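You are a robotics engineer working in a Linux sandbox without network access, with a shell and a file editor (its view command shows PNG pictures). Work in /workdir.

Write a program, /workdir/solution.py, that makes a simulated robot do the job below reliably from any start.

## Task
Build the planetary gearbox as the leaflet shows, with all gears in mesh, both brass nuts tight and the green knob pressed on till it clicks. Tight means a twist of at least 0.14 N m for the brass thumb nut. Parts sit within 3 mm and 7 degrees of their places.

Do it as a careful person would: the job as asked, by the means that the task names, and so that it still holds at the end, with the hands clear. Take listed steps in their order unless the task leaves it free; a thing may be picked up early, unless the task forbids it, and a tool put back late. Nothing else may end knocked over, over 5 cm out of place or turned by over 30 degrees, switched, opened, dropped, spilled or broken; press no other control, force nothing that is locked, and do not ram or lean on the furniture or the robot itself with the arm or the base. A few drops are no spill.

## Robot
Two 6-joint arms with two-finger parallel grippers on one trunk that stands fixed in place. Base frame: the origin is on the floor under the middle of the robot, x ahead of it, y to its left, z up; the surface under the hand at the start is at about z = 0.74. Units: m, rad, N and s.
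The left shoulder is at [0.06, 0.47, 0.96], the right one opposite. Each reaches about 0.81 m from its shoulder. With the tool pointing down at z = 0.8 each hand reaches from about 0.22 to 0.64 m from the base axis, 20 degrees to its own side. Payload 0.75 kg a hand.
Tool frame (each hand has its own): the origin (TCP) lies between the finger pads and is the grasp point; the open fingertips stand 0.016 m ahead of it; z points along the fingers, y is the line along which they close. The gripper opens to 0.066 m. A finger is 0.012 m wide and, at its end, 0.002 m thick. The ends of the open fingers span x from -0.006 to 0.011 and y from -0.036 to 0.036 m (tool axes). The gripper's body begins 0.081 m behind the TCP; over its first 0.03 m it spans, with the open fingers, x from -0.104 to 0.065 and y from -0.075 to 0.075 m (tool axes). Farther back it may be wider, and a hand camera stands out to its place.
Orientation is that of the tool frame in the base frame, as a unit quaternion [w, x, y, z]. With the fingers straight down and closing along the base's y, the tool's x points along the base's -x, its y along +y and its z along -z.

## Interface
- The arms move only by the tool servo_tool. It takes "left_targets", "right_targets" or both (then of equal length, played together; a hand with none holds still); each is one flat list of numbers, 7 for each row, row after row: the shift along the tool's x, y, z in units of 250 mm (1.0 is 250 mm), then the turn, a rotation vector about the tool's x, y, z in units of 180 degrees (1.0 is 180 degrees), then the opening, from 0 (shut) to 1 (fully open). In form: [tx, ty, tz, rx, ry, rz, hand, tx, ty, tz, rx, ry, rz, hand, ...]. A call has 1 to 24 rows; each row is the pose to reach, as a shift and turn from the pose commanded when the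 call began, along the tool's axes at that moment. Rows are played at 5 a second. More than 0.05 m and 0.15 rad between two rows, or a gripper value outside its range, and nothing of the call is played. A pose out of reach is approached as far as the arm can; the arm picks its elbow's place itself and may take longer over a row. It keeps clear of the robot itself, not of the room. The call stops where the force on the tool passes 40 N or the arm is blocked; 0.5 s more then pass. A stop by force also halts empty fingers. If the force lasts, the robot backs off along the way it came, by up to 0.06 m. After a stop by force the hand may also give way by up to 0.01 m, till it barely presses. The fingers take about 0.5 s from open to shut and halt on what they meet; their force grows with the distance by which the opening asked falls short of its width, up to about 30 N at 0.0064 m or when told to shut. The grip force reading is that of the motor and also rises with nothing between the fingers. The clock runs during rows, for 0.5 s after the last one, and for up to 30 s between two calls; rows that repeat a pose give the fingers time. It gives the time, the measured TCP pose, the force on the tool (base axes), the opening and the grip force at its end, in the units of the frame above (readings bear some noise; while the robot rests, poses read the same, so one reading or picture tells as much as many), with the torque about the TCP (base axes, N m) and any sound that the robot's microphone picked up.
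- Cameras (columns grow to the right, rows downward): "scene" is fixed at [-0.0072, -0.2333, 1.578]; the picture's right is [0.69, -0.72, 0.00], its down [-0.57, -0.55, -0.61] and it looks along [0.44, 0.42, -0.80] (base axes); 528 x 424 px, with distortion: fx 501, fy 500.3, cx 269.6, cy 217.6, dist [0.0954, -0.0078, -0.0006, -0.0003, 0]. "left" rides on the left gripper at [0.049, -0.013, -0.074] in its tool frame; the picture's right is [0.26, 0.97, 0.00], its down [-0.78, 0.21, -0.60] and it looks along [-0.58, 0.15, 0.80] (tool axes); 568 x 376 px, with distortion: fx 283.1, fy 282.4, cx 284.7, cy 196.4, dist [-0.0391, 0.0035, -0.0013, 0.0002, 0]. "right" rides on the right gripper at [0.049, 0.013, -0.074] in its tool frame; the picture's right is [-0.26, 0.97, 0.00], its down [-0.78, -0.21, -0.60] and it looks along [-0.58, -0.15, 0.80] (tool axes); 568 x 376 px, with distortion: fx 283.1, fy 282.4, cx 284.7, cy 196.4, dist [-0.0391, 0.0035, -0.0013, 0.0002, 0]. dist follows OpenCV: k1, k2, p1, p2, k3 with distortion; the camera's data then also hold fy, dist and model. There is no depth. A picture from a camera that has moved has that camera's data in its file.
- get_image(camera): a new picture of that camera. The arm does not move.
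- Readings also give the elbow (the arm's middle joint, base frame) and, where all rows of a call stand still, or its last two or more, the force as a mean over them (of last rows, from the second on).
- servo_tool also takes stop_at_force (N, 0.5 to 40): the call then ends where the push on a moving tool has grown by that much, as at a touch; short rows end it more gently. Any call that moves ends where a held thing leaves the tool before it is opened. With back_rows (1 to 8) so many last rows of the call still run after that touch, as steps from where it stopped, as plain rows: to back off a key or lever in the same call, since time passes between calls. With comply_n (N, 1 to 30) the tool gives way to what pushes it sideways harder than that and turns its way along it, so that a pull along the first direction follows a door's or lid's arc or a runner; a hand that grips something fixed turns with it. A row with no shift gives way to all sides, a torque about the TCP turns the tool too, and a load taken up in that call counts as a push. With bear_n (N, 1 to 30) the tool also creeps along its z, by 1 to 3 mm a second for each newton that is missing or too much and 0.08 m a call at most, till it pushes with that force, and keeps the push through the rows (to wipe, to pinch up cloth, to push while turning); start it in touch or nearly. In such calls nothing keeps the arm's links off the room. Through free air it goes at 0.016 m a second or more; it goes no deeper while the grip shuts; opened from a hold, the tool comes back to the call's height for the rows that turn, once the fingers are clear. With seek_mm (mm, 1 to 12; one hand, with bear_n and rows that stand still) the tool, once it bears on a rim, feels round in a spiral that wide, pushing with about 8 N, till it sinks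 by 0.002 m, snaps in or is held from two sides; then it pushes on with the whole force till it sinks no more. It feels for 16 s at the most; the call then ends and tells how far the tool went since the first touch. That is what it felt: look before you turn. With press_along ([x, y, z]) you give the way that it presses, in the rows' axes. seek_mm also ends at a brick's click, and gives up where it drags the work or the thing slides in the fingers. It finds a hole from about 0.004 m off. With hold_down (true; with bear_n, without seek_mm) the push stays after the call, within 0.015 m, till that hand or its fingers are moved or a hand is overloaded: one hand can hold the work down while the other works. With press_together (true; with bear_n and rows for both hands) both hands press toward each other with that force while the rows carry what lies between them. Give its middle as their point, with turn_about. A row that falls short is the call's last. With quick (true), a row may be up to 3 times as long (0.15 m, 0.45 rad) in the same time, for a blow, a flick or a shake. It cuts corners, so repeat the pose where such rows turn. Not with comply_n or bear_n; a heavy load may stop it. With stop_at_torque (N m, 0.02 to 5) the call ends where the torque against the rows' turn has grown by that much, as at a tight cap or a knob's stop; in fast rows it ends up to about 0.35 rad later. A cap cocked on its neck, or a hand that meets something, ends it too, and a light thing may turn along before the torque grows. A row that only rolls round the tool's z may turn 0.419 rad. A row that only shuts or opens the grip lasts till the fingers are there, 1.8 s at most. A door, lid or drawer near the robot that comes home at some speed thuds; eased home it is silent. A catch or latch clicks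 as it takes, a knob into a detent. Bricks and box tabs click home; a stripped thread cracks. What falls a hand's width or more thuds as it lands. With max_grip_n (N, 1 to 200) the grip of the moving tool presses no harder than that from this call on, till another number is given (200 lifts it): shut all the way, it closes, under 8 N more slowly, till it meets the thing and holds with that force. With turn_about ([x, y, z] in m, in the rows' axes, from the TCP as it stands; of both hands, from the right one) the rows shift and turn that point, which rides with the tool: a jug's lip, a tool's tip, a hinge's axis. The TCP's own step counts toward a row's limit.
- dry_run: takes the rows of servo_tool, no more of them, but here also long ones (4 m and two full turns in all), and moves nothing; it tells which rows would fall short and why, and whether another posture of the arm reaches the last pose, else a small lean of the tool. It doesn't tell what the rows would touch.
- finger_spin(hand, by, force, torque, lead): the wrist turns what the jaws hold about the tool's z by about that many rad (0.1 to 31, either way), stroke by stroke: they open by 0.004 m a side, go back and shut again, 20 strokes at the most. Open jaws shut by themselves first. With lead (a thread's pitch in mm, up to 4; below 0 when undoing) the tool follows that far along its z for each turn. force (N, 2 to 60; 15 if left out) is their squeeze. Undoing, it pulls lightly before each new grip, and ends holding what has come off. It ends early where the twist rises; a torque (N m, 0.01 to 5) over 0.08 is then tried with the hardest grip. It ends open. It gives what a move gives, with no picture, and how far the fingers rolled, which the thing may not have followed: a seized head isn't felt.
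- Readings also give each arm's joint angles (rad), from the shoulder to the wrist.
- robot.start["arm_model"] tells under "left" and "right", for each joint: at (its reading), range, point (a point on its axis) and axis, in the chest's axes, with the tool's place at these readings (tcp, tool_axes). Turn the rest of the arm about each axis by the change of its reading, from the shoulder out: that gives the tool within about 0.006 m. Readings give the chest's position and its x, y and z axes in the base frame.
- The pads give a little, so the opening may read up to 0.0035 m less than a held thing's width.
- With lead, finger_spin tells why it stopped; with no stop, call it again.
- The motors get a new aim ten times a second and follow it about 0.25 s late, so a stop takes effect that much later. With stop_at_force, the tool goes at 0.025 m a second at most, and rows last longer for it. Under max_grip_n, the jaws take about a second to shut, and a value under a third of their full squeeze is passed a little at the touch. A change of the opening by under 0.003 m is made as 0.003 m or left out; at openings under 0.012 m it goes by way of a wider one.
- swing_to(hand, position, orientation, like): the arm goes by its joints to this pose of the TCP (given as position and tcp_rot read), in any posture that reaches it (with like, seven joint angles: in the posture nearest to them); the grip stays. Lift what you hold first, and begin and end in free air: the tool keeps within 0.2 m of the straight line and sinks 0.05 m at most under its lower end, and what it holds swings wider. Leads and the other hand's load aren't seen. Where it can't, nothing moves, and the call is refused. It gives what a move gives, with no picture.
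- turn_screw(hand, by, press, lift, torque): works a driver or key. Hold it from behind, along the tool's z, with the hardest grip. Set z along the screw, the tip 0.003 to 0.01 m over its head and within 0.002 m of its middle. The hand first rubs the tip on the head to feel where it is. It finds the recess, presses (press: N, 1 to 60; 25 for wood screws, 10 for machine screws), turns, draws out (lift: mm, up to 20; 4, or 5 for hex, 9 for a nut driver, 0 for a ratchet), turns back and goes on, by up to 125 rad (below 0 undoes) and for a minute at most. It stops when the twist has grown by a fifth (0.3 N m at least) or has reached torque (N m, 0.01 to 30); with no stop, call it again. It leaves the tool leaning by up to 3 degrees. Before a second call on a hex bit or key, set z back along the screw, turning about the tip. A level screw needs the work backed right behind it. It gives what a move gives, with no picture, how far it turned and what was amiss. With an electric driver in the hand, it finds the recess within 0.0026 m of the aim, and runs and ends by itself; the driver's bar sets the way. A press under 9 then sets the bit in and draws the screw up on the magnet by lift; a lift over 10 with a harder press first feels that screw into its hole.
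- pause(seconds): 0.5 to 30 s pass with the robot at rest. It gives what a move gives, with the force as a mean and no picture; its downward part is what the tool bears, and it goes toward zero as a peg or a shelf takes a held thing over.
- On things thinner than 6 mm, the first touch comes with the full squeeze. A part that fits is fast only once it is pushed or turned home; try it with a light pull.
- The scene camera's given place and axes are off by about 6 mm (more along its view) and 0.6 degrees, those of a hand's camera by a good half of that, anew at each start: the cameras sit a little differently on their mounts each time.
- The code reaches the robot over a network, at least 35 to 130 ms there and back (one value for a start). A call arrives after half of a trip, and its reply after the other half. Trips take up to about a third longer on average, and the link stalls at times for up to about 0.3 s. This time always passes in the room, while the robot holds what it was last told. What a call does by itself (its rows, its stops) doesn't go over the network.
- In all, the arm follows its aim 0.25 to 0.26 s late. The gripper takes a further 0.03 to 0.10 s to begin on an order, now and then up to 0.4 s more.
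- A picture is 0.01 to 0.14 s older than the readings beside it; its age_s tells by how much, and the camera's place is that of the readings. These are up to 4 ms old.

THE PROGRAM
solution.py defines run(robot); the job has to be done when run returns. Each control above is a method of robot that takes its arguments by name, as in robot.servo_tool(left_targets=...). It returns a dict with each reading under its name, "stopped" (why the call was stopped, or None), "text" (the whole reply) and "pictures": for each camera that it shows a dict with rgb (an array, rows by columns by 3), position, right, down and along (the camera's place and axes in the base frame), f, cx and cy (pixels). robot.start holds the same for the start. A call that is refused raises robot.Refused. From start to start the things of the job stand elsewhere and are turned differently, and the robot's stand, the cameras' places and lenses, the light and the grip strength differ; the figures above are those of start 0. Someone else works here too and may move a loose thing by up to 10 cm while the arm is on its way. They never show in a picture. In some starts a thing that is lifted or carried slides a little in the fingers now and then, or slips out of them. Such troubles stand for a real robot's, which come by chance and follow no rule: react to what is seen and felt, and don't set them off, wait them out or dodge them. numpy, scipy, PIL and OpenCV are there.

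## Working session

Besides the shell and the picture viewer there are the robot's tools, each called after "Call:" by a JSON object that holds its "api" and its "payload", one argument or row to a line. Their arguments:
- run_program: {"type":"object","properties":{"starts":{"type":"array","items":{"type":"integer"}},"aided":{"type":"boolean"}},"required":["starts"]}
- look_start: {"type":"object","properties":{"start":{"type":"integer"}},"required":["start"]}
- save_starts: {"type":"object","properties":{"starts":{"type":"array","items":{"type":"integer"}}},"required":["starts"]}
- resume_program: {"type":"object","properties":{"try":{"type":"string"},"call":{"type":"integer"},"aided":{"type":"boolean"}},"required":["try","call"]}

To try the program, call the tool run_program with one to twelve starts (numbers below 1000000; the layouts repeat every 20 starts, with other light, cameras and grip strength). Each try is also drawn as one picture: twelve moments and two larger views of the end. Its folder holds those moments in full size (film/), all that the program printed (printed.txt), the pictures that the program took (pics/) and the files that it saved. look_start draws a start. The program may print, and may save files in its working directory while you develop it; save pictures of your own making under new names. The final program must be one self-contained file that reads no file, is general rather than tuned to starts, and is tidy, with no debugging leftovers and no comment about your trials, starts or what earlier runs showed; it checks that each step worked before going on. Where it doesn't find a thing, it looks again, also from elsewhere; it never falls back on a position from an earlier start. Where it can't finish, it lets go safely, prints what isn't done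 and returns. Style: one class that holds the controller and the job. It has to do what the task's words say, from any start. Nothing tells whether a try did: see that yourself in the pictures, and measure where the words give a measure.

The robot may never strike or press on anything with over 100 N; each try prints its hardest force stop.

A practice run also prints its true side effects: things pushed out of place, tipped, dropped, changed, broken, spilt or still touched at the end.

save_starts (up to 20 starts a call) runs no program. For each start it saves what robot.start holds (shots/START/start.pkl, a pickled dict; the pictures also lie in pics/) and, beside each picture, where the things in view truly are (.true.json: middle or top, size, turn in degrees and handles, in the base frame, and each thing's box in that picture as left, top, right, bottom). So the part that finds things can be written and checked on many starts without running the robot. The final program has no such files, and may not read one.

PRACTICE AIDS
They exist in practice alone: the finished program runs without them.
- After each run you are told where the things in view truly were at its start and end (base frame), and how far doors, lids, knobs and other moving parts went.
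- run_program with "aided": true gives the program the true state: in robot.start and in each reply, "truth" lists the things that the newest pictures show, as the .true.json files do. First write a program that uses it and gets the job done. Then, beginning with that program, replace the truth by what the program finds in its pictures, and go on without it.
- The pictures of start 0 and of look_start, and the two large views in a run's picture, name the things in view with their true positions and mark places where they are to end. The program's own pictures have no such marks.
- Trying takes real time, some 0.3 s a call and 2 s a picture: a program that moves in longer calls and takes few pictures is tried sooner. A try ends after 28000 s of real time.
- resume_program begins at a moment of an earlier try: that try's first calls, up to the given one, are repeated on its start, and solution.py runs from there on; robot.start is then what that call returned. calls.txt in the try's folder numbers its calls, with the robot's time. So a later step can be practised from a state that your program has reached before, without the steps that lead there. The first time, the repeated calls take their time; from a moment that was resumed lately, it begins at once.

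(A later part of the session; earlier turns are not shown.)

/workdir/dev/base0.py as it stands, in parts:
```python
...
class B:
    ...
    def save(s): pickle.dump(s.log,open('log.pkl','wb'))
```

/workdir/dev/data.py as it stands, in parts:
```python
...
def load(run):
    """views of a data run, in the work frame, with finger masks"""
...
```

Call:
{"api": "run_program", "payload": {
  "starts": [200,201,202,203,204,205,206,207]
}}

```text
start 200: the program ran to its end; ended at 2020 s after 1082 calls; force stops 0; side effects: none; picture: runs/045_start200/film.png
truly, at the start (base frame, m): black ball bearing middle [0.417, 0.338, 0.756], turned -141.0 degrees; teal planet carrier middle [0.385, 0.493, 0.753], turned -149.0 degrees; steel planet axle middle [0.465, 0.373, 0.764], turned -114.0 degrees; orange planet gear middle [0.333, 0.175, 0.753], turned 175.0 degrees; steel planet axle middle [0.354, 0.391, 0.764], turned 77.0 degrees; orange planet gear middle [0.445, -0.005, 0.759], turned -90.0 degrees; steel planet axle middle [0.489, 0.478, 0.764], turned -87.0 degrees; orange planet gear middle [0.445, -0.06, 0.759], turned -90.0 degrees; grey ring gear middle [0.542, 0.365, 0.759], turned -90.0 degrees; yellow sun gear middle [0.441, -0.171, 0.762], turned -170.0 degrees; white gearbox cover middle [0.565, -0.018, 0.758], turned -117.0 degrees; brass thumb nut middle [0.336, 0.219, 0.746], turned 175.0 degrees; brass thumb nut middle [0.352, -0.02, 0.758], turned -16.0 degrees; green drive knob middle [0.359, -0.086, 0.759], turned -1.0 degrees; black gearbox housing middle [0.48, 0.17, 0.779], turned -90.0 degrees; gearbox kit board middle [0.48, 0.17, 0.75], turned -90.0 degrees
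truly, at the end (base frame, m): black ball bearing middle [0.48, 0.17, 0.762], turned -131.0 degrees; teal planet carrier middle [0.478, 0.177, 0.767], turned 23.0 degrees; steel planet axle middle [0.469, 0.197, 0.78], turned 47.0 degrees; orange planet gear middle [0.511, 0.166, 0.783], turned 56.0 degrees; steel planet axle middle [0.463, 0.146, 0.78], turned -55.0 degrees; orange planet gear middle [0.468, 0.197, 0.783], turned 86.0 degrees; orange planet gear middle [0.463, 0.146, 0.783], turned -33.0 degrees; grey ring gear middle [0.48, 0.17, 0.783], turned 89.0 degrees; yellow sun gear middle [0.481, 0.17, 0.792], turned -173.0 degrees; white gearbox cover middle [0.48, 0.17, 0.796], turned -91.0 degrees; brass thumb nut middle [0.481, 0.232, 0.805], turned -102.0 degrees; brass thumb nut middle [0.48, 0.108, 0.805], turned -76.0 degrees; green drive knob middle [0.481, 0.17, 0.812], turned 148.0 degrees; black gearbox housing middle [0.48, 0.17, 0.779], turned -90.0 degrees
The gearbox is built.

start 201: the program ran to its end; ended at 3345 s after 1727 calls; force stops 0; side effects: none; picture: runs/045_start201/film.png
truly, at the start (base frame, m): black ball bearing middle [0.539, 0.304, 0.744], turned -107.0 degrees; teal planet carrier middle [0.453, 0.267, 0.76], turned 88.0 degrees; steel planet axle middle [0.53, 0.09, 0.764], turned -21.0 degrees; orange planet gear middle [0.459, -0.164, 0.759], turned -11.0 degrees; steel planet axle middle [0.426, -0.009, 0.745], turned -88.0 degrees; orange planet gear middle [0.531, -0.195, 0.759], turned -70.0 degrees; steel planet axle middle [0.432, 0.041, 0.745], turned 91.0 degrees; orange planet gear middle [0.542, -0.273, 0.759], turned 85.0 degrees; grey ring gear middle [0.634, 0.188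, 0.759], turned 83.0 degrees; yellow sun gear middle [0.507, -0.383, 0.763], turned -83.0 degrees; white gearbox cover middle [0.642, -0.225, 0.758], turned -90.0 degrees; brass thumb nut middle [0.411, -0.056, 0.746], turned 10.0 degrees; brass thumb nut middle [0.436, -0.247, 0.749], turned -2.0 degrees; green drive knob middle [0.434, -0.338, 0.753], turned 147.0 degrees; black gearbox housing middle [0.58, -0.03, 0.779], turned -90.0 degrees; gearbox kit board middle [0.58, -0.03, 0.75], turned -90.0 degrees
truly, at the end (base frame, m): teal planet carrier middle [0.581, -0.038, 0.767], turned 174.0 degrees; steel planet axle middle [0.558, -0.013, 0.78], turned -18.0 degrees; orange planet gear middle [0.578, -0.06, 0.783], turned 117.0 degrees; steel planet axle middle [0.579, -0.06, 0.78], turned 82.0 degrees; orange planet gear middle [0.558, -0.013, 0.783], turned -152.0 degrees; steel planet axle middle [0.609, -0.018, 0.78], turned -62.0 degrees; orange planet gear middle [0.609, -0.018, 0.783], turned 177.0 degrees; grey ring gear middle [0.582, -0.03, 0.783], turned 90.0 degrees; yellow sun gear middle [0.582, -0.031, 0.792], turned 155.0 degrees; white gearbox cover middle [0.581, -0.03, 0.796], turned -90.0 degrees; brass thumb nut middle [0.581, 0.032, 0.805], turned -37.0 degrees; brass thumb nut middle [0.581, -0.092, 0.805], turned 132.0 degrees
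Trying again: the axle is nowhere to be seen.
Trying again: the axle is nowhere to be seen.
The gearbox is built.

start 202: the program ran to its end; ended at 2158 s after 1210 calls; force stops 0; side effects: none; picture: runs/045_start202/film.png
truly, at the start (base frame, m): black ball bearing middle [0.39, 0.182, 0.756], turned 21.0 degrees; teal planet carrier middle [0.286, 0.288, 0.75], turned 98.0 degrees; steel planet axle middle [0.278, 0.216, 0.745], turned -79.0 degrees; orange planet gear middle [0.294, 0.056, 0.756], turned 142.0 degrees; steel planet axle middle [0.395, 0.217, 0.764], turned 73.0 degrees; orange planet gear middle [0.395, -0.105, 0.759], turned -90.0 degrees; steel planet axle middle [0.441, 0.218, 0.764], turned -116.0 degrees; orange planet gear middle [0.395, -0.16, 0.759], turned -90.0 degrees; grey ring gear middle [0.484, 0.319, 0.759], turned -25.0 degrees; yellow sun gear middle [0.382, -0.32, 0.753], turned 171.0 degrees; white gearbox cover middle [0.513, -0.151, 0.758], turned -16.0 degrees; brass thumb nut middle [0.461, -0.043, 0.758], turned -172.0 degrees; brass thumb nut middle [0.281, -0.153, 0.746], turned -102.0 degrees; green drive knob middle [0.348, -0.211, 0.759], turned 179.0 degrees; black gearbox housing middle [0.43, 0.07, 0.779], turned -90.0 degrees; gearbox kit board middle [0.43, 0.07, 0.75], turned -90.0 degrees
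truly, at the end (base frame, m): teal planet carrier middle [0.434, 0.063, 0.767], turned -154.0 degrees; orange planet gear middle [0.447, 0.095, 0.783], turned -8.0 degrees; steel planet axle middle [0.401, 0.072, 0.78], turned 45.0 degrees; orange planet gear middle [0.401, 0.072, 0.783], turned 22.0 degrees; steel planet axle middle [0.447, 0.095, 0.78], turned -80.0 degrees; orange planet gear middle [0.444, 0.043, 0.783], turned 52.0 degrees; grey ring gear middle [0.43, 0.07, 0.783], turned -90.0 degrees; yellow sun gear middle [0.431, 0.07, 0.792], turned 45.0 degrees; white gearbox cover middle [0.43, 0.07, 0.796], turned 90.0 degrees; brass thumb nut middle [0.43, 0.132, 0.805], turned 102.0 degrees; brass thumb nut middle [0.43, 0.008, 0.805], turned 145.0 degrees; green drive knob middle [0.431, 0.07, 0.812], turned -64.0 degrees; blue cloth middle [0.614, 0.515, 0.763], its own corners [[0.537, 0.538, 0.741], [0.544, 0.426, 0.747], [0.691, 0.549, 0.741], [0.598, 0.576, 0.758]], 21% lying open
The gearbox is built.

start 203: the program ran to its end; ended at 1988 s after 1110 calls; force stops 0; side effects: none; picture: runs/045_start203/film.png
truly, at the start (base frame, m): black ball bearing middle [0.295, 0.188, 0.752], turned -175.0 degrees; teal planet carrier middle [0.341, 0.35, 0.76], turned 6.0 degrees; steel planet axle middle [0.369, 0.176, 0.764], turned 114.0 degrees; orange planet gear middle [0.285, 0.026, 0.753], turned -158.0 degrees; steel planet axle middle [0.387, 0.248, 0.764], turned 117.0 degrees; orange planet gear middle [0.395, -0.105, 0.759], turned -90.0 degrees; steel planet axle middle [0.374, 0.408, 0.752], turned -31.0 degrees; orange planet gear middle [0.28, -0.123, 0.747], turned -153.0 degrees; grey ring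 gear middle [0.511, 0.342, 0.759], turned 85.0 degrees; yellow sun gear middle [0.373, -0.276, 0.763], turned -112.0 degrees; white gearbox cover middle [0.492, -0.125, 0.758], turned -90.0 degrees; brass thumb nut middle [0.374, -0.042, 0.758], turned 99.0 degrees; brass thumb nut middle [0.342, -0.149, 0.758], turned -13.0 degrees; green drive knob middle [0.282, -0.203, 0.747], turned 146.0 degrees; black gearbox housing middle [0.43, 0.07, 0.779], turned -90.0 degrees; gearbox kit board middle [0.43, 0.07, 0.75], turned -90.0 degrees
truly, at the end (base frame, m): green drive knob middle [0.43, 0.071, 0.812], turned 37.0 degrees; blue cloth middle [0.614, 0.515, 0.763], its own corners [[0.537, 0.538, 0.741], [0.544, 0.426, 0.747], [0.691, 0.549, 0.741], [0.598, 0.576, 0.758]], 21% lying open
The gearbox is built.

start 204: the program ran to its end; ended at 2185 s after 1219 calls; force stops 0; side effects: none; picture: runs/045_start204/film.png
truly, at the start (base frame, m): black ball bearing middle [0.465, 0.132, 0.756], turned 76.0 degrees; teal planet carrier middle [0.387, 0.128, 0.749], turned 167.0 degrees; orange planet gear middle [0.495, -0.15, 0.759], turned -90.0 degrees; steel planet axle middle [0.39, 0.014, 0.752], turned 32.0 degrees; orange planet gear middle [0.44, -0.297, 0.759], turned -68.0 degrees; steel planet axle middle [0.555, 0.075, 0.764], turned 145.0 degrees; orange planet gear middle [0.495, -0.26, 0.759], turned -90.0 degrees; grey ring gear middle [0.618, 0.174, 0.759], turned 155.0 degrees; yellow sun gear middle [0.515, -0.4, 0.763], turned 159.0 degrees; white gearbox cover middle [0.592, -0.225, 0.758], turned -90.0 degrees; brass thumb nut middle [0.435, -0.131, 0.758], turned 47.0 degrees; brass thumb nut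 middle [0.386, -0.269, 0.746], turned -178.0 degrees; green drive knob middle [0.394, -0.209, 0.756], turned -2.0 degrees; black gearbox housing middle [0.53, -0.03, 0.779], turned -90.0 degrees; gearbox kit board middle [0.53, -0.03, 0.75], turned -90.0 degrees
truly, at the end (base frame, m): teal planet carrier middle [0.537, -0.025, 0.767], turned -57.0 degrees; steel planet axle middle [0.556, -0.013, 0.78], turned -57.0 degrees; orange planet gear middle [0.556, -0.013, 0.783], turned 8.0 degrees; steel planet axle middle [0.533, -0.059, 0.78], turned 49.0 degrees; orange planet gear middle [0.533, -0.059, 0.783], turned 98.0 degrees; steel planet axle middle [0.504, -0.016, 0.78], turned 157.0 degrees; orange planet gear middle [0.504, -0.016, 0.783], turned -142.0 degrees; grey ring gear middle [0.531, -0.03, 0.783], turned 90.0 degrees; yellow sun gear middle [0.531, -0.029, 0.792], turned 44.0 degrees; white gearbox cover middle [0.531, -0.03, 0.796], turned -90.0 degrees; brass thumb nut middle [0.531, 0.033, 0.805], turned -49.0 degrees; brass thumb nut middle [0.531, -0.091, 0.805], turned 42.0 degrees; green drive knob middle [0.531, -0.029, 0.812], turned -87.0 degrees
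The gearbox is built.

start 205: the program ran to its end; ended at 2634 s after 1373 calls; force stops 1, the hardest at 40 N; side effects: none; picture: runs/045_start205/film.png
truly, at the start (base frame, m): black ball bearing middle [0.55, 0.358, 0.756], turned -19.0 degrees; teal planet carrier middle [0.472, 0.387, 0.76], turned 11.0 degrees; steel planet axle middle [0.529, 0.312, 0.764], turned -135.0 degrees; orange planet gear middle [0.468, 0.193, 0.759], turned 90.0 degrees; steel planet axle middle [0.48, 0.244, 0.764], turned 34.0 degrees; orange planet gear middle [0.495, -0.105, 0.759], turned -90.0 degrees; steel planet axle middle [0.395, 0.139, 0.752], turned -122.0 degrees; orange planet gear middle [0.495, -0.16, 0.759], turned -90.0 degrees; grey ring gear middle [0.632, 0.265, 0.759], turned 177.0 degrees; yellow sun gear middle [0.412, -0.235, 0.775], turned 13.0 degrees; white gearbox cover middle [0.617, -0.134, 0.758], turned 151.0 degrees; brass thumb nut middle [0.361, 0.034, 0.746], turned -164.0 degrees; brass thumb nut middle [0.432, -0.115, 0.758], turned -90.0 degrees; green drive knob middle [0.423, -0.172, 0.759], turned 173.0 degrees; black gearbox housing middle [0.53, 0.07, 0.779], turned -90.0 degrees; gearbox kit board middle [0.53, 0.07, 0.75], turned -90.0 degrees
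truly, at the end (base frame, m): teal planet carrier middle [0.535, 0.065, 0.767], turned -141.0 degrees; orange planet gear middle [0.541, 0.099, 0.783], turned 118.0 degrees; steel planet axle middle [0.541, 0.099, 0.78], turned 40.0 degrees; orange planet gear middle [0.549, 0.048, 0.783], turned -2.0 degrees; orange planet gear middle [0.5, 0.066, 0.783], turned -121.0 degrees; grey ring gear middle [0.53, 0.07, 0.783], turned 90.0 degrees; yellow sun gear middle [0.53, 0.071, 0.792], turned -86.0 degrees; white gearbox cover middle [0.53, 0.07, 0.796], turned 90.0 degrees; brass thumb nut middle [0.53, 0.008, 0.805], turned -145.0 degrees; brass thumb nut middle [0.53, 0.132, 0.805], turned -158.0 degrees; green drive knob middle [0.53, 0.071, 0.812], turned 88.0 degrees
Trying again: the ring slipped out of the fingers.
Trying again: the ring is not where it was.
The gearbox is built.

start 206: the program ran to its end; ended at 2642 s after 1422 calls; force stops 0; side effects: none; picture: runs/045_start206/film.png
truly, at the start (base frame, m): black ball bearing middle [0.596, 0.426, 0.756], turned 56.0 degrees; teal planet carrier middle [0.454, 0.246, 0.76], turned -174.0 degrees; steel planet axle middle [0.405, 0.375, 0.745], turned 87.0 degrees; orange planet gear middle [0.537, 0.01, 0.759], turned -169.0 degrees; steel planet axle middle [0.563, 0.226, 0.764], turned -117.0 degrees; orange planet gear middle [0.545, -0.055, 0.759], turned -90.0 degrees; steel planet axle middle [0.439, 0.084, 0.752], turned 101.0 degrees; orange planet gear middle [0.525, -0.129, 0.759], turned -126.0 degrees; grey ring gear middle [0.642, 0.315, 0.759], turned -90.0 degrees; yellow sun gear middle [0.473, -0.191, 0.775], turned -82.0 degrees; white gearbox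 cover middle [0.642, -0.075, 0.758], turned -90.0 degrees; brass thumb nut middle [0.477, 0.004, 0.758], turned 83.0 degrees; brass thumb nut middle [0.436, -0.143, 0.746], turned 87.0 degrees; green drive knob middle [0.433, -0.086, 0.753], turned -123.0 degrees; black gearbox housing middle [0.58, 0.12, 0.779], turned -90.0 degrees; gearbox kit board middle [0.58, 0.12, 0.75], turned -90.0 degrees
truly, at the end (base frame, m): teal planet carrier middle [0.576, 0.125, 0.767], turned 41.0 degrees; steel planet axle middle [0.571, 0.091, 0.78], turned -143.0 degrees; orange planet gear middle [0.561, 0.143, 0.783], turned 115.0 degrees; steel planet axle middle [0.561, 0.142, 0.78], turned -94.0 degrees; orange planet gear middle [0.571, 0.092, 0.783], turned -67.0 degrees; orange planet gear middle [0.61, 0.125, 0.783], turned -34.0 degrees; grey ring gear middle [0.58, 0.12, 0.783], turned -90.0 degrees; yellow sun gear middle [0.581, 0.12, 0.792], turned -78.0 degrees; white gearbox cover middle [0.58, 0.12, 0.796], turned -90.0 degrees; brass thumb nut middle [0.58, 0.058, 0.805], turned 43.0 degrees; brass thumb nut middle [0.581, 0.182, 0.805], turned -55.0 degrees; green drive knob middle [0.581, 0.12, 0.812], turned -179.0 degrees
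The gearbox is built.

start 207: the program ran to its end; ended at 2314 s after 1110 calls; force stops 94, the hardest at 40 N; side effects: wipe was pushed out of place; picture: runs/045_start207/film.png
truly, at the start (base frame, m): black ball bearing middle [0.535, 0.215, 0.756], turned -90.0 degrees; teal planet carrier middle [0.468, 0.399, 0.752], turned -138.0 degrees; steel planet axle middle [0.434, 0.071, 0.745], turned 142.0 degrees; orange planet gear middle [0.545, -0.05, 0.759], turned -90.0 degrees; steel planet axle middle [0.461, 0.279, 0.764], turned -37.0 degrees; orange planet gear middle [0.55, -0.161, 0.759], turned 156.0 degrees; steel planet axle middle [0.534, 0.173, 0.764], turned -5.0 degrees; orange planet gear middle [0.49, -0.114, 0.759], turned 42.0 degrees; grey ring gear middle [0.649, 0.236, 0.759], turned 11.0 degrees; yellow sun gear middle [0.598, -0.29, 0.763], turned 154.0 degrees; white gearbox cover middle [0.669, -0.147, 0.758], turned -58.0 degrees; brass thumb nut middle [0.459, -0.038, 0.758], turned -10.0 degrees; brass thumb nut middle [0.441, -0.076, 0.749], turned 91.0 degrees; green drive knob middle [0.473, -0.188, 0.759], turned -2.0 degrees; black gearbox housing middle [0.58, 0.07, 0.779], turned -90.0 degrees; gearbox kit board middle [0.58, 0.07, 0.75], turned -90.0 degrees
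truly, at the end (base frame, m): teal planet carrier middle [0.468, 0.399, 0.752], turned -138.0 degrees; grey ring gear middle [0.649, 0.236, 0.759], turned 11.0 degrees
Trying again: the bearing is nowhere to be seen.
Trying again: the bearing is nowhere to be seen.
Trying again: the bearing is nowhere to be seen.
Trying again: the bearing is nowhere to be seen.
Trying again: the bearing is nowhere to be seen.
Trying again: the bearing is nowhere to be seen.
Trying again: the bearing is nowhere to be seen.
Giving up: the bearing is nowhere to be seen.
Not done: bearing, carrier, axle, axle, axle, planet, planet, planet, ring, sun, cover, nut, nut, knob.
```

```bash
cd /workdir; ls runs/045_start207 | head; head -60 runs/045_start207/calls.txt | cut -c1-220; ls runs/045_start207/pics | head -30
```

```text
calls.txt
film
film.png
pics
printed.txt
solution.py
1 2.4 s swing_to
2 4.4 s swing_to
3 4.5 s get_image
4 10.4 s servo_tool
5 11.2 s servo_tool
6 12.0 s swing_to
7 14.2 s servo_tool
8 15.1 s swing_to
9 16.2 s servo_tool
10 16.3 s get_image
11 18.1 s servo_tool
12 18.2 s get_image
13 19.8 s servo_tool
14 19.9 s get_image
15 21.7 s servo_tool
16 21.8 s get_image
17 24.3 s servo_tool
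18 25.2 s swing_to
19 26.6 s servo_tool
20 27.4 s swing_to
21 29.0 s servo_tool
22 29.8 s swing_to
23 31.3 s servo_tool
24 32.1 s swing_to
25 33.5 s servo_tool
26 34.3 s swing_to
27 34.4 s get_image
28 36.0 s servo_tool
29 36.8 s swing_to
30 38.5 s servo_tool
31 39.3 s swing_to
32 41.1 s servo_tool
33 41.9 s swing_to
34 43.3 s servo_tool
35 44.1 s swing_to
36 45.6 s servo_tool
37 46.4 s swing_to
38 46.5 s get_image
39 51.4 s servo_tool
40 51.5 s get_image
41 54.9 s servo_tool
42 55.0 s get_image
43 60.5 s servo_tool
44 62.6 s servo_tool
45 62.7 s get_image
46 68.3 s servo_tool
47 70.2 s servo_tool
48 70.3 s get_image
49 75.9 s servo_tool
50 77.7 s servo_tool
51 77.7 s get_image
52 83.3 s servo_tool
53 84.0 s servo_tool
54 89.5 s servo_tool
55 91.0 s servo_tool
56 92.2 s servo_tool
57 92.3 s get_image
58 93.7 s servo_tool
59 93.7 s get_image
60 96.0 s servo_tool
000_left.json
000_left.png
000_right.json
000_right.png
000_scene.json
000_scene.png
003_scene.json
003_scene.png
012_right.json
012_right.png
014_right.json
014_right.png
016_right.json
016_right.png
019_right.json
019_right.png
032_right.json
032_right.png
045_right.json
045_right.png
048_right.json
048_right.png
050_right.json
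050_right.png
054_right.json
054_right.png
058_right.json
058_right.png
062_right.json
062_right.png
```

View /workdir/runs/045_start207/film.png

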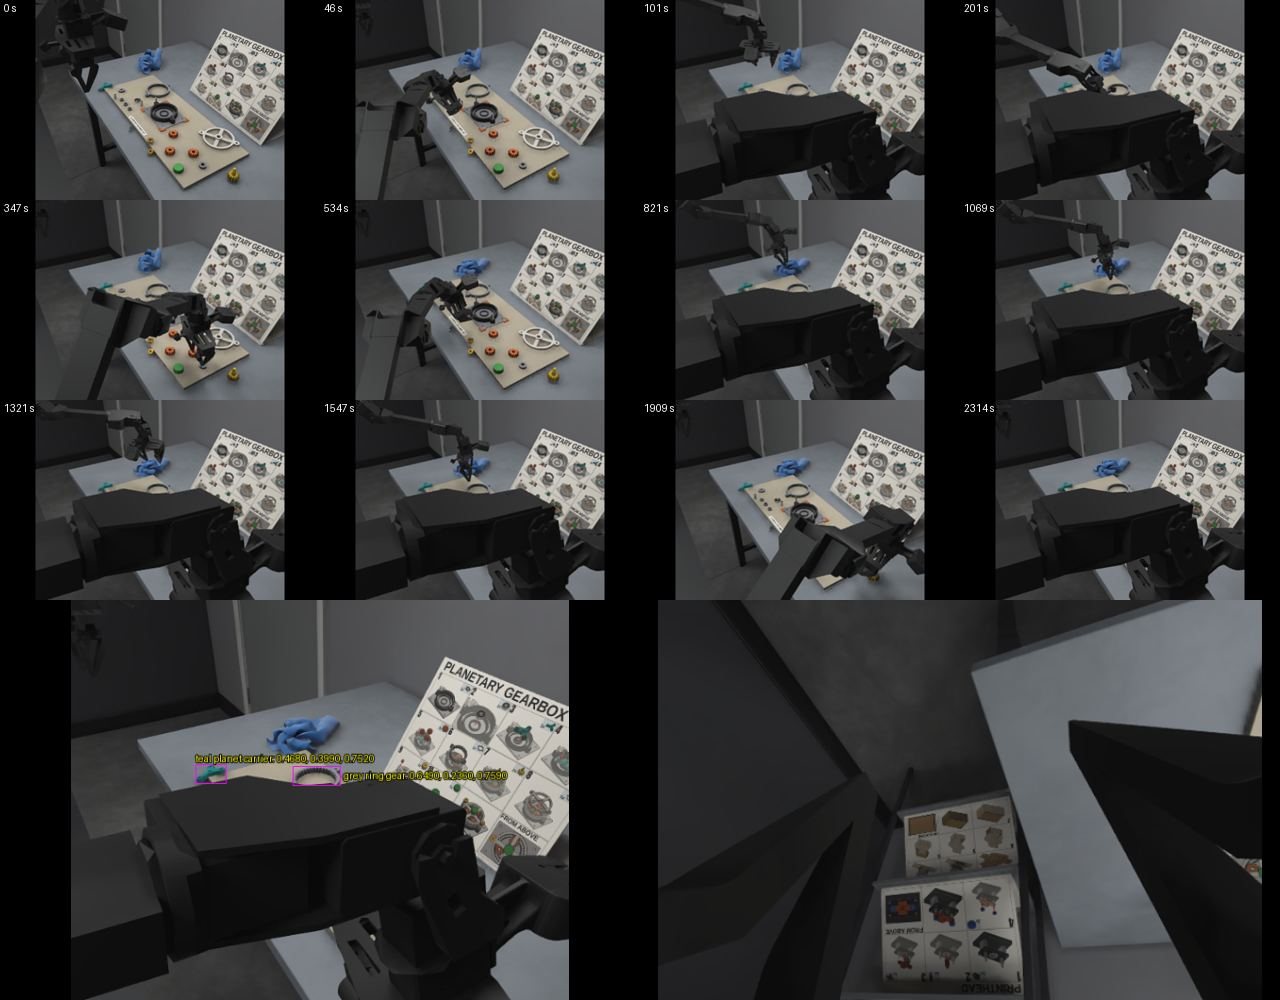

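```bash
cd /workdir; python - <<'E'
from PIL import Image
import glob,json
fs=['runs/045_start207/pics/000_scene.png']+sorted(glob.glob('runs/045_start*/pics/003_scene.png'))
W=Image.new('RGB',(3*528,3*424))
for i,f in enumerate(fs): W.paste(Image.open(f).convert('RGB'),(i%3*528,i//3*424)); print(f,json.load(open(f[:-3]+'json'))['position'])
W.save('v/a.png')
E
ls runs/*/pics/003_scene.png | wc -l; ls shots | wc -l; ls shots/0 shots/0/pics
```

```text
runs/045_start207/pics/000_scene.png [0.1725, -0.6003, 1.3485]
runs/045_start200/pics/003_scene.png [0.2658, 0.8057, 1.4975]
runs/045_start201/pics/003_scene.png [0.2577, -0.7616, 1.3272]
runs/045_start202/pics/003_scene.png [0.0725, -0.6754, 1.8757]
runs/045_start203/pics/003_scene.png [-0.2278, 0.5479, 1.3721]
runs/045_start204/pics/003_scene.png [0.1041, -0.5985, 1.4667]
runs/045_start205/pics/003_scene.png [0.2057, 0.8216, 1.3516]
runs/045_start206/pics/003_scene.png [0.4799, 0.6221, 1.6106]
runs/045_start207/pics/003_scene.png [0.1725, -0.6003, 1.3485]
101
20
shots/0:
pics
start.pkl

shots/0/pics:
000_left.json
000_left.png
000_left.true.json
000_right.json
000_right.png
000_right.true.json
000_scene.json
000_scene.png
000_scene.true.json
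```

View /workdir/v/a.png

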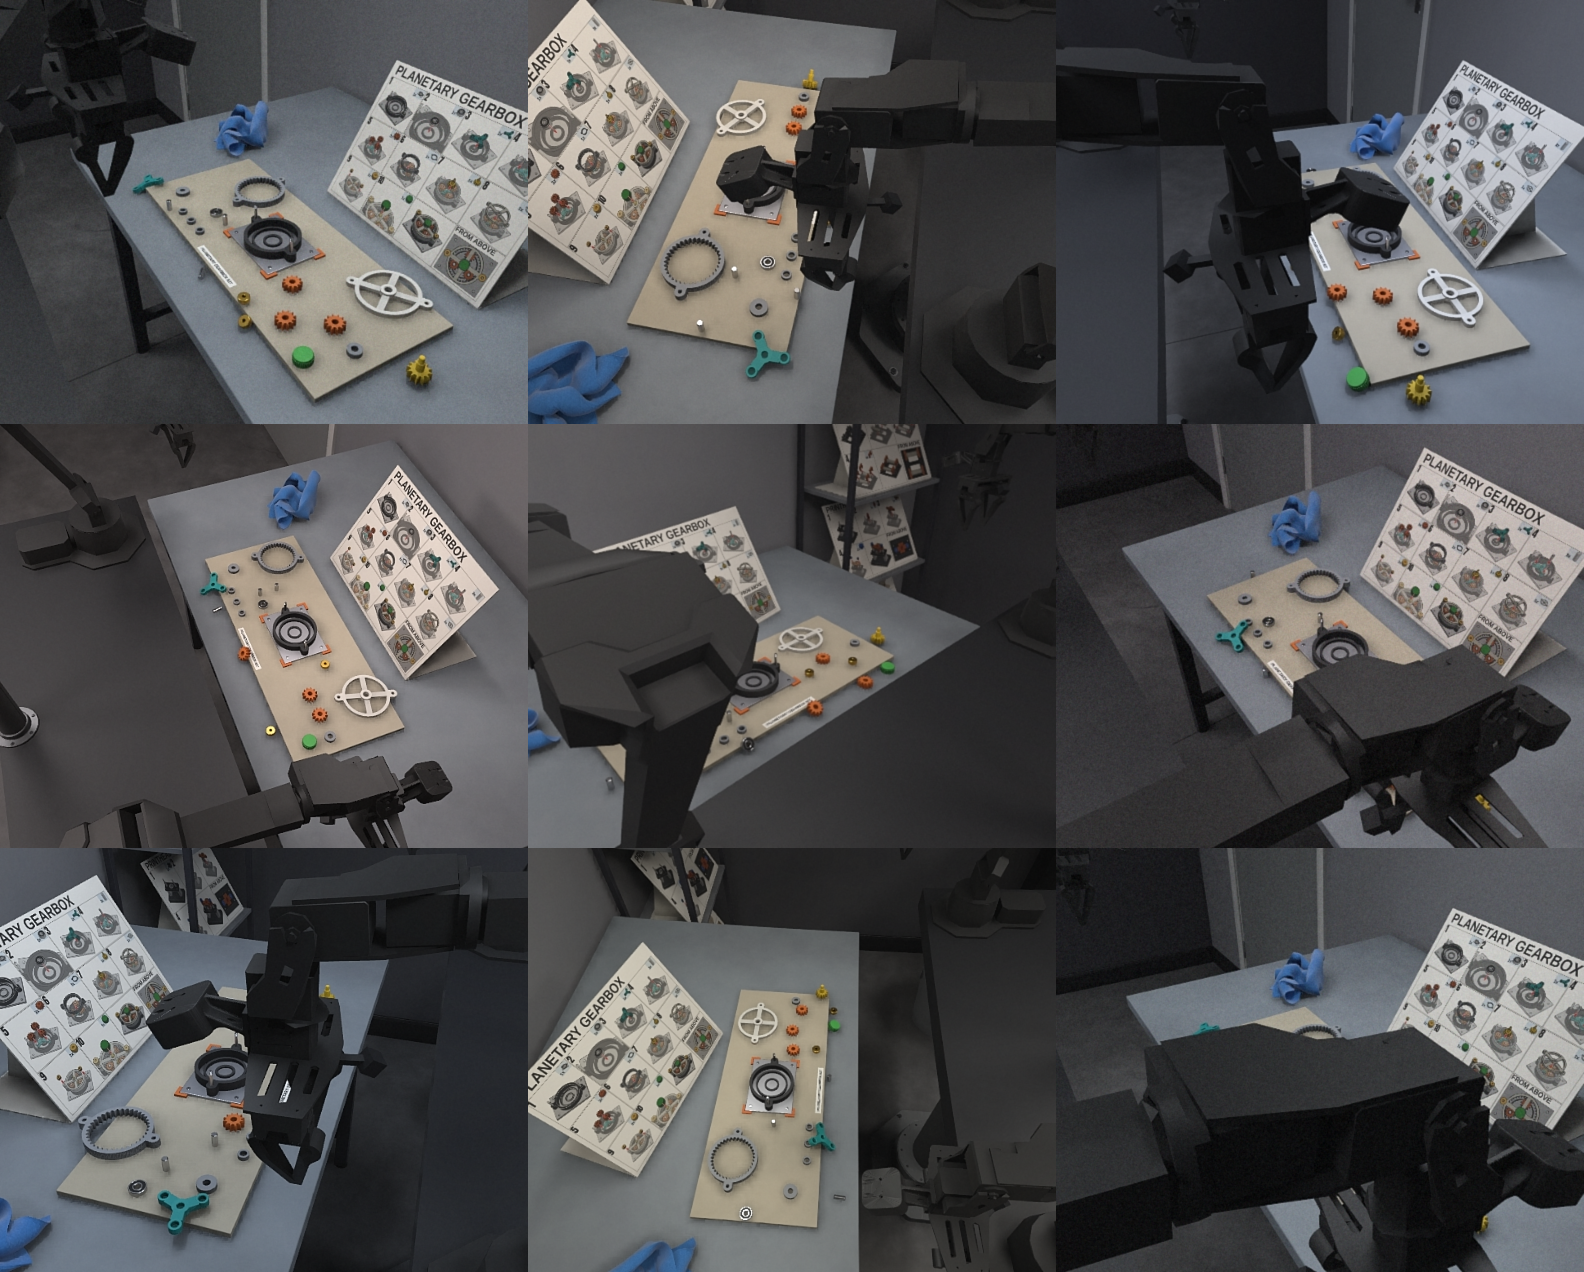

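```bash
cd /workdir; cat dev/replay.py | head -60; cat runs/045_start207/pics/003_scene.json; grep -h "calib" runs/04[0-2]*/said.txt | cut -c1-110 | head -50; python - <<'E'
import pickle,glob
for i in range(20):
    s=pickle.load(open(f'/workdir/shots/{i}/start.pkl','rb')); print(i,s['left_position'],s['right_position'],[round(x,2) for x in s['pictures']['scene']['position']])
E
```

```text
"""offline replay of a taped run with the current sources:  ns=replay(run, experiment file)"""
import sys,glob,re,pickle,os,json
sys.path.insert(0,'/workdir/dev')
import numpy as np,cv2
from plot import grid,plot
class End(BaseException): pass
class Player:
    class Refused(Exception): pass
    def __init__(s,run,stop=None):
        s.dir=glob.glob(f'/workdir/runs/{run}*')[0]; s.T=pickle.load(open(s.dir+'/tape.pkl','rb')); s.n=0; s.stop=stop; s.worst=0
        s.files=sorted(glob.glob(s.dir+'/pics/*.png'),key=lambda f:int(os.path.basename(f).split('_')[0])); s.start=s.T['start']
        first=min(int(os.path.basename(f).split('_')[0]) for f in s.files)
        for c,p in s.start['pictures'].items(): p['rgb']=np.zeros((376,568,3),np.uint8)
        s.pics=s.files[len(s.files)-sum(l[0]=='get_image' for l in s.T['log']):]; s.k=0
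    def __getattr__(s,name):
        def call(**k):
            if s.n>=len(s.T['log']) or s.n==s.stop: raise End('end of tape')
            n,k0,r=s.T['log'][s.n]
            if n!=name or (name=='get_image' and k!=k0): raise End(f'diverged at {s.n}: {name} for {n}')
            s.n+=1
            if isinstance(r,str): raise s.Refused(r)
            if name=='get_image':
                r=dict(r,pictures={k['camera']:dict(r['pictures'][k['camera']],rgb=cv2.imread(s.pics[s.k])[:,:,::-1])}); s.k+=1
            return r
        return call
def code(exp=None):
    src=''.join(open(f).read() for f in sorted(glob.glob('/workdir/src/[a-z]_*.py')))
    out=re.sub(r'(?m)^( *)#~ ',r'\1',src)+'\n\n'+open('/workdir/dev/hooks.py').read()+'\n'+(open('/workdir/dev/'+exp).read() if exp else '')
    open('/tmp/replayed.py','w').write(out); ns={}; exec(compile(out,'/tmp/replayed.py','exec'),ns); return ns
def replay(run,exp,stop=None,quiet=True,ns=None):
    ns=ns or code(exp); P=Player(run,stop); ns['OFFLINE']=True; ns['SNAP']=P.T.get('snap')
    for k in ('VIEWS','TRACE','SAID','SNAPS'): ns[k].clear()
    if quiet: ns['print']=lambda *a:None
    try: ns['run'](P)
    except End as e: print(e)
    ns['P']=P; return ns
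{"position": [0.1725, -0.6003, 1.3485], "right": [0.8591, -0.5118, 0.0], "down": [-0.2868, -0.4813, -0.8283], "along": [0.424, 0.7116, -0.5603], "f": 535.2, "cx": 269.6, "cy": 217.6, "fy": 534.4, "dist": [0.0954, -0.0078, -0.0006, -0.0003, 0], "model": "radial", "age_s": 0.017}[13] calib right [287, 285, 288, 287] [13.25 -7.07 -2.98 -1.82 -1.34  1.51] [ 44.45  16.44 -88.35] [0.98 1.01 
[38] calib left [309, 308, 308, 301] [-7.29  0.15  4.27 -3.87  1.93 -4.34] [ 49.44 -13.31 -89.86] [0.84 0.81 0
[13] calib right [308, 307, 308, 307] [ 5.06  4.53 -1.23  1.18 -1.39 -1.75] [ 44.33  13.64 -84.25] [0.87 0.88 
[39] calib left [306, 305, 305, 306] [ 3.58  5.7   3.04 -2.5   0.71 -1.38] [ 43.96 -14.65 -92.16] [0.87 0.83 0
[13] calib right [256, 255, 254, 254] [10.39 -1.31  1.28 -3.53 -3.34  1.96] [ 41.79  12.47 -91.49] [1.07 1.08 
[39] calib left [293, 300, 300, 297] [-1.55 14.84 -1.3   2.77  3.22  3.14] [ 42.62 -12.66 -86.52] [1.03 1.07 1
[12] calib right [179, 179, 178, 77] [-8.7  -1.37 -1.01 -0.74  3.02 -7.42] [ 44.31  15.74 -92.72] [0.88 0.85 0
[39] calib left [219, 220, 219, 218] [16.7   2.93 -2.92  3.25 -2.07  0.48] [ 39.02  -7.88 -86.89] [0.95 0.96 0
[13] calib right [291, 290, 286, 287] [ 8.85 25.76 -8.71  1.34 -3.62  0.22] [ 45.37  12.1  -96.  ] [0.8  0.84 
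[39] calib left [272, 271, 271, 270] [ 9.67 24.59  0.32  1.87 -0.93  0.83] [ 43.5  -13.54 -95.53] [0.86 0.92 0
[13] calib right [218, 247, 219, 218] [ 5.3   0.44  2.1  -3.55 -2.42  2.2 ] [ 46.16  13.9  -95.63] [0.89 0.93 
[39] calib left [318, 317, 315, 314] [-2.88 -4.21 -4.64  1.23 -0.11 -2.34] [ 45.74 -11.94 -87.16] [0.81 0.82 0
[13] calib right [262, 261, 264, 263] [ 13.44 -17.44  -4.74  -1.25   0.08   2.21] [ 42.64  10.02 -88.68] [1.  
[39] calib left [287, 287, 286, 286] [10.61  2.04  0.69 -0.85  0.84 -0.9 ] [ 49.93 -11.57 -96.32] [0.95 0.98 0
[13] calib right [258, 256, 258, 120] [-14.76   8.97  -4.36   3.31   4.61  -5.25] [ 44.19  14.07 -90.57] [0.93
[39] calib left [265, 265, 265, 265] [ 5.34 -1.86  0.5  -1.11 -1.48 -1.18] [ 42.03 -14.19 -94.06] [1.01 1.05 1
[13] calib right [287, 290, 291, 289] [ 9.05 25.65 -8.68  1.26 -3.65  0.25] [ 45.36  12.11 -96.  ] [0.8  0.84 
[39] calib left [268, 271, 270, 271] [ 9.86 24.23  0.07  1.86 -1.    0.67] [ 43.47 -13.53 -95.51] [0.86 0.92 0
[13] calib right [260, 259, 260, 260] [ 12.94 -17.01  -4.8   -1.28   0.15   2.24] [ 42.62  10.02 -88.75] [1.  
[39] calib left [286, 286, 287, 287] [10.56  1.65  0.49 -0.84  0.83 -0.93] [ 49.93 -11.6  -96.28] [0.95 0.98 0
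[12] calib right [318, 319, 319, 320] [ 15.59  10.78 -11.06   1.63  -2.31   0.05] [ 47.21  10.3  -91.08] [0.81
[36] calib left [302, 303, 304, 296] [-3.99  5.59  6.08 -3.87  1.97 -4.38] [ 45.53 -18.43 -92.85] [0.69 0.73 0
[13] calib right [272, 272, 273, 265] [-12.93 -11.72  -1.48   1.36  -0.94  -2.62] [ 52.42  11.01 -91.91] [0.93
[39] calib left [301, 303, 302, 302] [ 11.14 -15.52  -0.98  -2.22   0.91  -2.14] [ 42.96 -11.1  -86.24] [0.99 
[12] calib right [162, 161, 161, 128] [-0.59  0.14  2.75 -0.79  2.89 -7.27] [ 45.84  14.79 -89.08] [1.02 1.01 
[39] calib left [267, 266, 267, 267] [ 9.23  0.91 -5.21  3.62 -1.54  0.54] [ 47.83 -11.34 -92.1 ] [0.9  0.89 0
[13] calib right [288, 289, 289, 289] [-0.88  2.2   3.17 -3.2  -3.28  2.88] [ 46.1   13.42 -93.  ] [1.02 1.05 
[39] calib left [302, 301, 302, 301] [ -3.88 -11.    -6.6    0.98  -0.41  -1.76] [ 47.45 -10.43 -89.33] [0.9  
[12] calib right [327, 326, 328, 327] [-2.54 -1.28 -1.53  0.52  1.26  0.58] [ 49.3   14.85 -96.69] [0.95 0.97 
[36] calib left [265, 266, 265, 265] [ 3.11  4.19 -0.9   1.18  0.21  1.75] [ 46.93 -16.17 -89.47] [0.94 0.94 0
[13] calib right [293, 263, 291, 249] [-17.34   8.85  -3.73   3.39   4.58  -5.21] [ 42.54  12.46 -87.54] [0.93
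[39] calib left [261, 262, 261, 317] [ 2.5  -3.81  0.88 -1.11 -1.4  -1.29] [ 45.86 -13.8  -88.31] [1.07 1.07 1
[13] calib right [293, 292, 296, 293] [ 8.76 25.44 -8.61  1.25 -3.68  0.24] [ 45.36  12.1  -96.02] [0.8  0.84 
[39] calib left [276, 275, 275, 277] [ 9.66 24.63  0.21  1.86 -0.94  0.71] [ 43.5  -13.52 -95.46] [0.86 0.92 0
[13] calib right [293, 291, 293, 295] [-3.83  9.99 -1.32  0.46  1.77 -0.23] [ 45.63  12.55 -93.55] [0.97 1.04 
[39] calib left [219, 218, 248, 218] [-8.18  7.76 -1.16 -0.93  1.65 -2.49] [ 40.56 -10.72 -86.69] [1.08 1.15 1
[13] calib right [328, 293, 325, 242] [  8.11 -10.89  -4.07   0.33   0.98   1.38] [ 41.1   16.36 -92.43] [0.92
[39] calib left [270, 268, 268, 268] [16.75  4.96 -3.64  4.12 -3.92  0.51] [ 47.26 -15.1  -92.87] [0.91 0.96 0
[12] calib right [158, 157, 157, 158] [-9.04  4.52  6.4   1.73 -0.81  2.15] [ 45.    12.9  -96.64] [0.78 0.81 
[38] calib left [277, 278, 277, 270] [ 5.84  5.55 -4.6   3.68  3.46 -0.42] [ 48.94 -13.4  -97.98] [0.91 0.93 0
[13] calib right [291, 293, 294, 291] [ 9.41  3.8  -2.16  1.03 -1.33 -1.56] [ 42.33  14.36 -92.31] [1.04 1.03 
[39] calib left [320, 319, 320, 321] [ 5.84  9.44  3.95 -2.34  0.41 -1.32] [ 46.76 -12.12 -94.16] [0.97 0.98 1
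[13] calib right [259, 261, 304, 304] [17.02  4.07  1.49 -3.61 -3.42  2.26] [ 45.06  17.04 -90.91] [0.89 0.9  
[39] calib left [283, 282, 282, 281] [-7.07 21.17  0.23  2.56  3.32  3.26] [ 40.51 -12.29 -89.01] [0.81 0.81 0
[13] calib right [282, 282, 282, 282] [-6.76 -5.32 -4.02  1.62  0.71 -1.47] [ 41.74  11.89 -88.42] [0.94 0.95 
[39] calib left [301, 300, 300, 301] [ -2.61 -14.43  -0.89  -1.48  -1.49  -0.3 ] [ 44.04 -15.58 -89.25] [0.93 
[13] calib right [235, 236, 236, 237] [ 1.28 10.25  4.4  -3.18 -3.23  2.88] [ 47.12  13.54 -90.93] [0.9  0.91 
[39] calib left [268, 268, 265, 268] [-10.93  -6.46  -6.14   1.1   -0.33  -1.88] [ 43.69 -14.26 -87.83] [0.88 
0 [0.364, 0.3291, 1.0814] [0.3532, -0.0168, 0.9629] [np.float64(-0.01), np.float64(-0.23), np.float64(1.58)]
1 [0.2813, 0.07, 1.0463] [0.3123, -0.1667, 1.0636] [np.float64(0.2), np.float64(0.66), np.float64(1.86)]
2 [0.3962, 0.2357, 0.9993] [0.3405, -0.0961, 1.0125] [np.float64(-0.03), np.float64(-0.36), np.float64(1.6)]
3 [0.321, 0.1503, 1.0361] [0.3395, -0.1011, 0.9904] [np.float64(0.31), np.float64(-0.7), np.float64(1.4)]
4 [0.3491, 0.0557, 0.964] [0.3378, -0.2467, 1.066] [np.float64(0.16), np.float64(-0.71), np.float64(1.37)]
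5 [0.3129, 0.1654, 1.0706] [0.2767, -0.0864, 1.0715] [np.float64(0.28), np.float64(-0.66), np.float64(1.37)]
6 [0.4369, 0.2824, 1.0084] [0.3312, -0.1245, 1.016] [np.float64(-0.08), np.float64(-0.27), np.float64(1.36)]
7 [0.3238, 0.1446, 1.0368] [0.3291, -0.1302, 1.0078] [np.float64(0.39), np.float64(-0.53), np.float64(1.54)]
8 [0.3651, 0.2042, 1.0338] [0.271, -0.1018, 1.0751] [np.float64(0.18), np.float64(0.77), np.float64(1.39)]
9 [0.3228, 0.1464, 1.0173] [0.3353, -0.1142, 0.9903] [np.float64(-0.09), np.float64(0.74), np.float64(1.85)]
10 [0.3475, 0.0686, 1.0141] [0.4273, -0.2642, 1.0065] [np.float64(0.19), np.float64(1.01), np.float64(1.52)]
11 [0.3562, 0.2206, 1.0701] [0.2817, -0.0693, 1.0856] [np.float64(0.23), np.float64(-0.6), np.float64(1.38)]
12 [0.3488, 0.0612, 0.9647] [0.4338, -0.3031, 1.0315] [np.float64(0.13), np.float64(0.34), np.float64(2.06)]
13 [0.377, 0.1821, 0.9997] [0.2814, -0.0704, 1.0592] [np.float64(0.09), np.float64(0.79), np.float64(1.42)]
14 [0.2954, 0.1958, 1.0938] [0.3463, -0.0723, 0.9933] [np.float64(0.04), np.float64(0.77), np.float64(1.4)]
15 [0.4159, 0.2436, 0.9961] [0.2757, -0.0894, 1.0633] [np.float64(0.24), np.float64(1.06), np.float64(1.61)]
16 [0.3849, 0.3392, 1.0633] [0.3467, -0.0712, 0.9643] [np.float64(0.04), np.float64(0.14), np.float64(1.79)]
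17 [0.3481, 0.233, 1.0576] [0.3476, -0.0678, 1.0285] [np.float64(0.19), np.float64(0.81), np.float64(1.44)]
18 [0.363, 0.2085, 1.0405] [0.2706, -0.1038, 1.0695] [np.float64(0.16), np.float64(-0.65), np.float64(1.33)]
19 [0.3757, 0.2734, 1.0399] [0.3511, -0.0435, 0.9959] [np.float64(0.06), np.float64(0.11), np.float64(1.72)]
```

Call:
{"api": "save_starts", "payload": {
  "starts": [300,301,302,303,304,305,306,307,308,309,310,311,312,313,314,315,316,317,318,319]
}}

```text
shots/300: start.pkl, pics/000_scene.true.json, pics/000_right.true.json, pics/000_left.true.json
shots/301: start.pkl, pics/000_scene.true.json, pics/000_right.true.json, pics/000_left.true.json
shots/302: start.pkl, pics/000_scene.true.json, pics/000_right.true.json, pics/000_left.true.json
shots/303: start.pkl, pics/000_scene.true.json, pics/000_right.true.json, pics/000_left.true.json
shots/304: start.pkl, pics/000_scene.true.json, pics/000_right.true.json, pics/000_left.true.json
shots/305: start.pkl, pics/000_scene.true.json, pics/000_right.true.json, pics/000_left.true.json
shots/306: start.pkl, pics/000_scene.true.json, pics/000_right.true.json, pics/000_left.true.json
shots/307: start.pkl, pics/000_scene.true.json, pics/000_right.true.json, pics/000_left.true.json
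shots/308: start.pkl, pics/000_scene.true.json, pics/000_right.true.json, pics/000_left.true.json
shots/309: start.pkl, pics/000_scene.true.json, pics/000_right.true.json, pics/000_left.true.json
shots/310: start.pkl, pics/000_scene.true.json, pics/000_right.true.json, pics/000_left.true.json
shots/311: start.pkl, pics/000_scene.true.json, pics/000_right.true.json, pics/000_left.true.json
shots/312: start.pkl, pics/000_scene.true.json, pics/000_right.true.json, pics/000_left.true.json
shots/313: start.pkl, pics/000_scene.true.json, pics/000_right.true.json, pics/000_left.true.json
shots/314: start.pkl, pics/000_scene.true.json, pics/000_right.true.json, pics/000_left.true.json
shots/315: start.pkl, pics/000_scene.true.json, pics/000_right.true.json, pics/000_left.true.json
shots/316: start.pkl, pics/000_scene.true.json, pics/000_right.true.json, pics/000_left.true.json
shots/317: start.pkl, pics/000_scene.true.json, pics/000_right.true.json, pics/000_left.true.json
shots/318: start.pkl, pics/000_scene.true.json, pics/000_right.true.json, pics/000_left.true.json
shots/319: start.pkl, pics/000_scene.true.json, pics/000_right.true.json, pics/000_left.true.json
```

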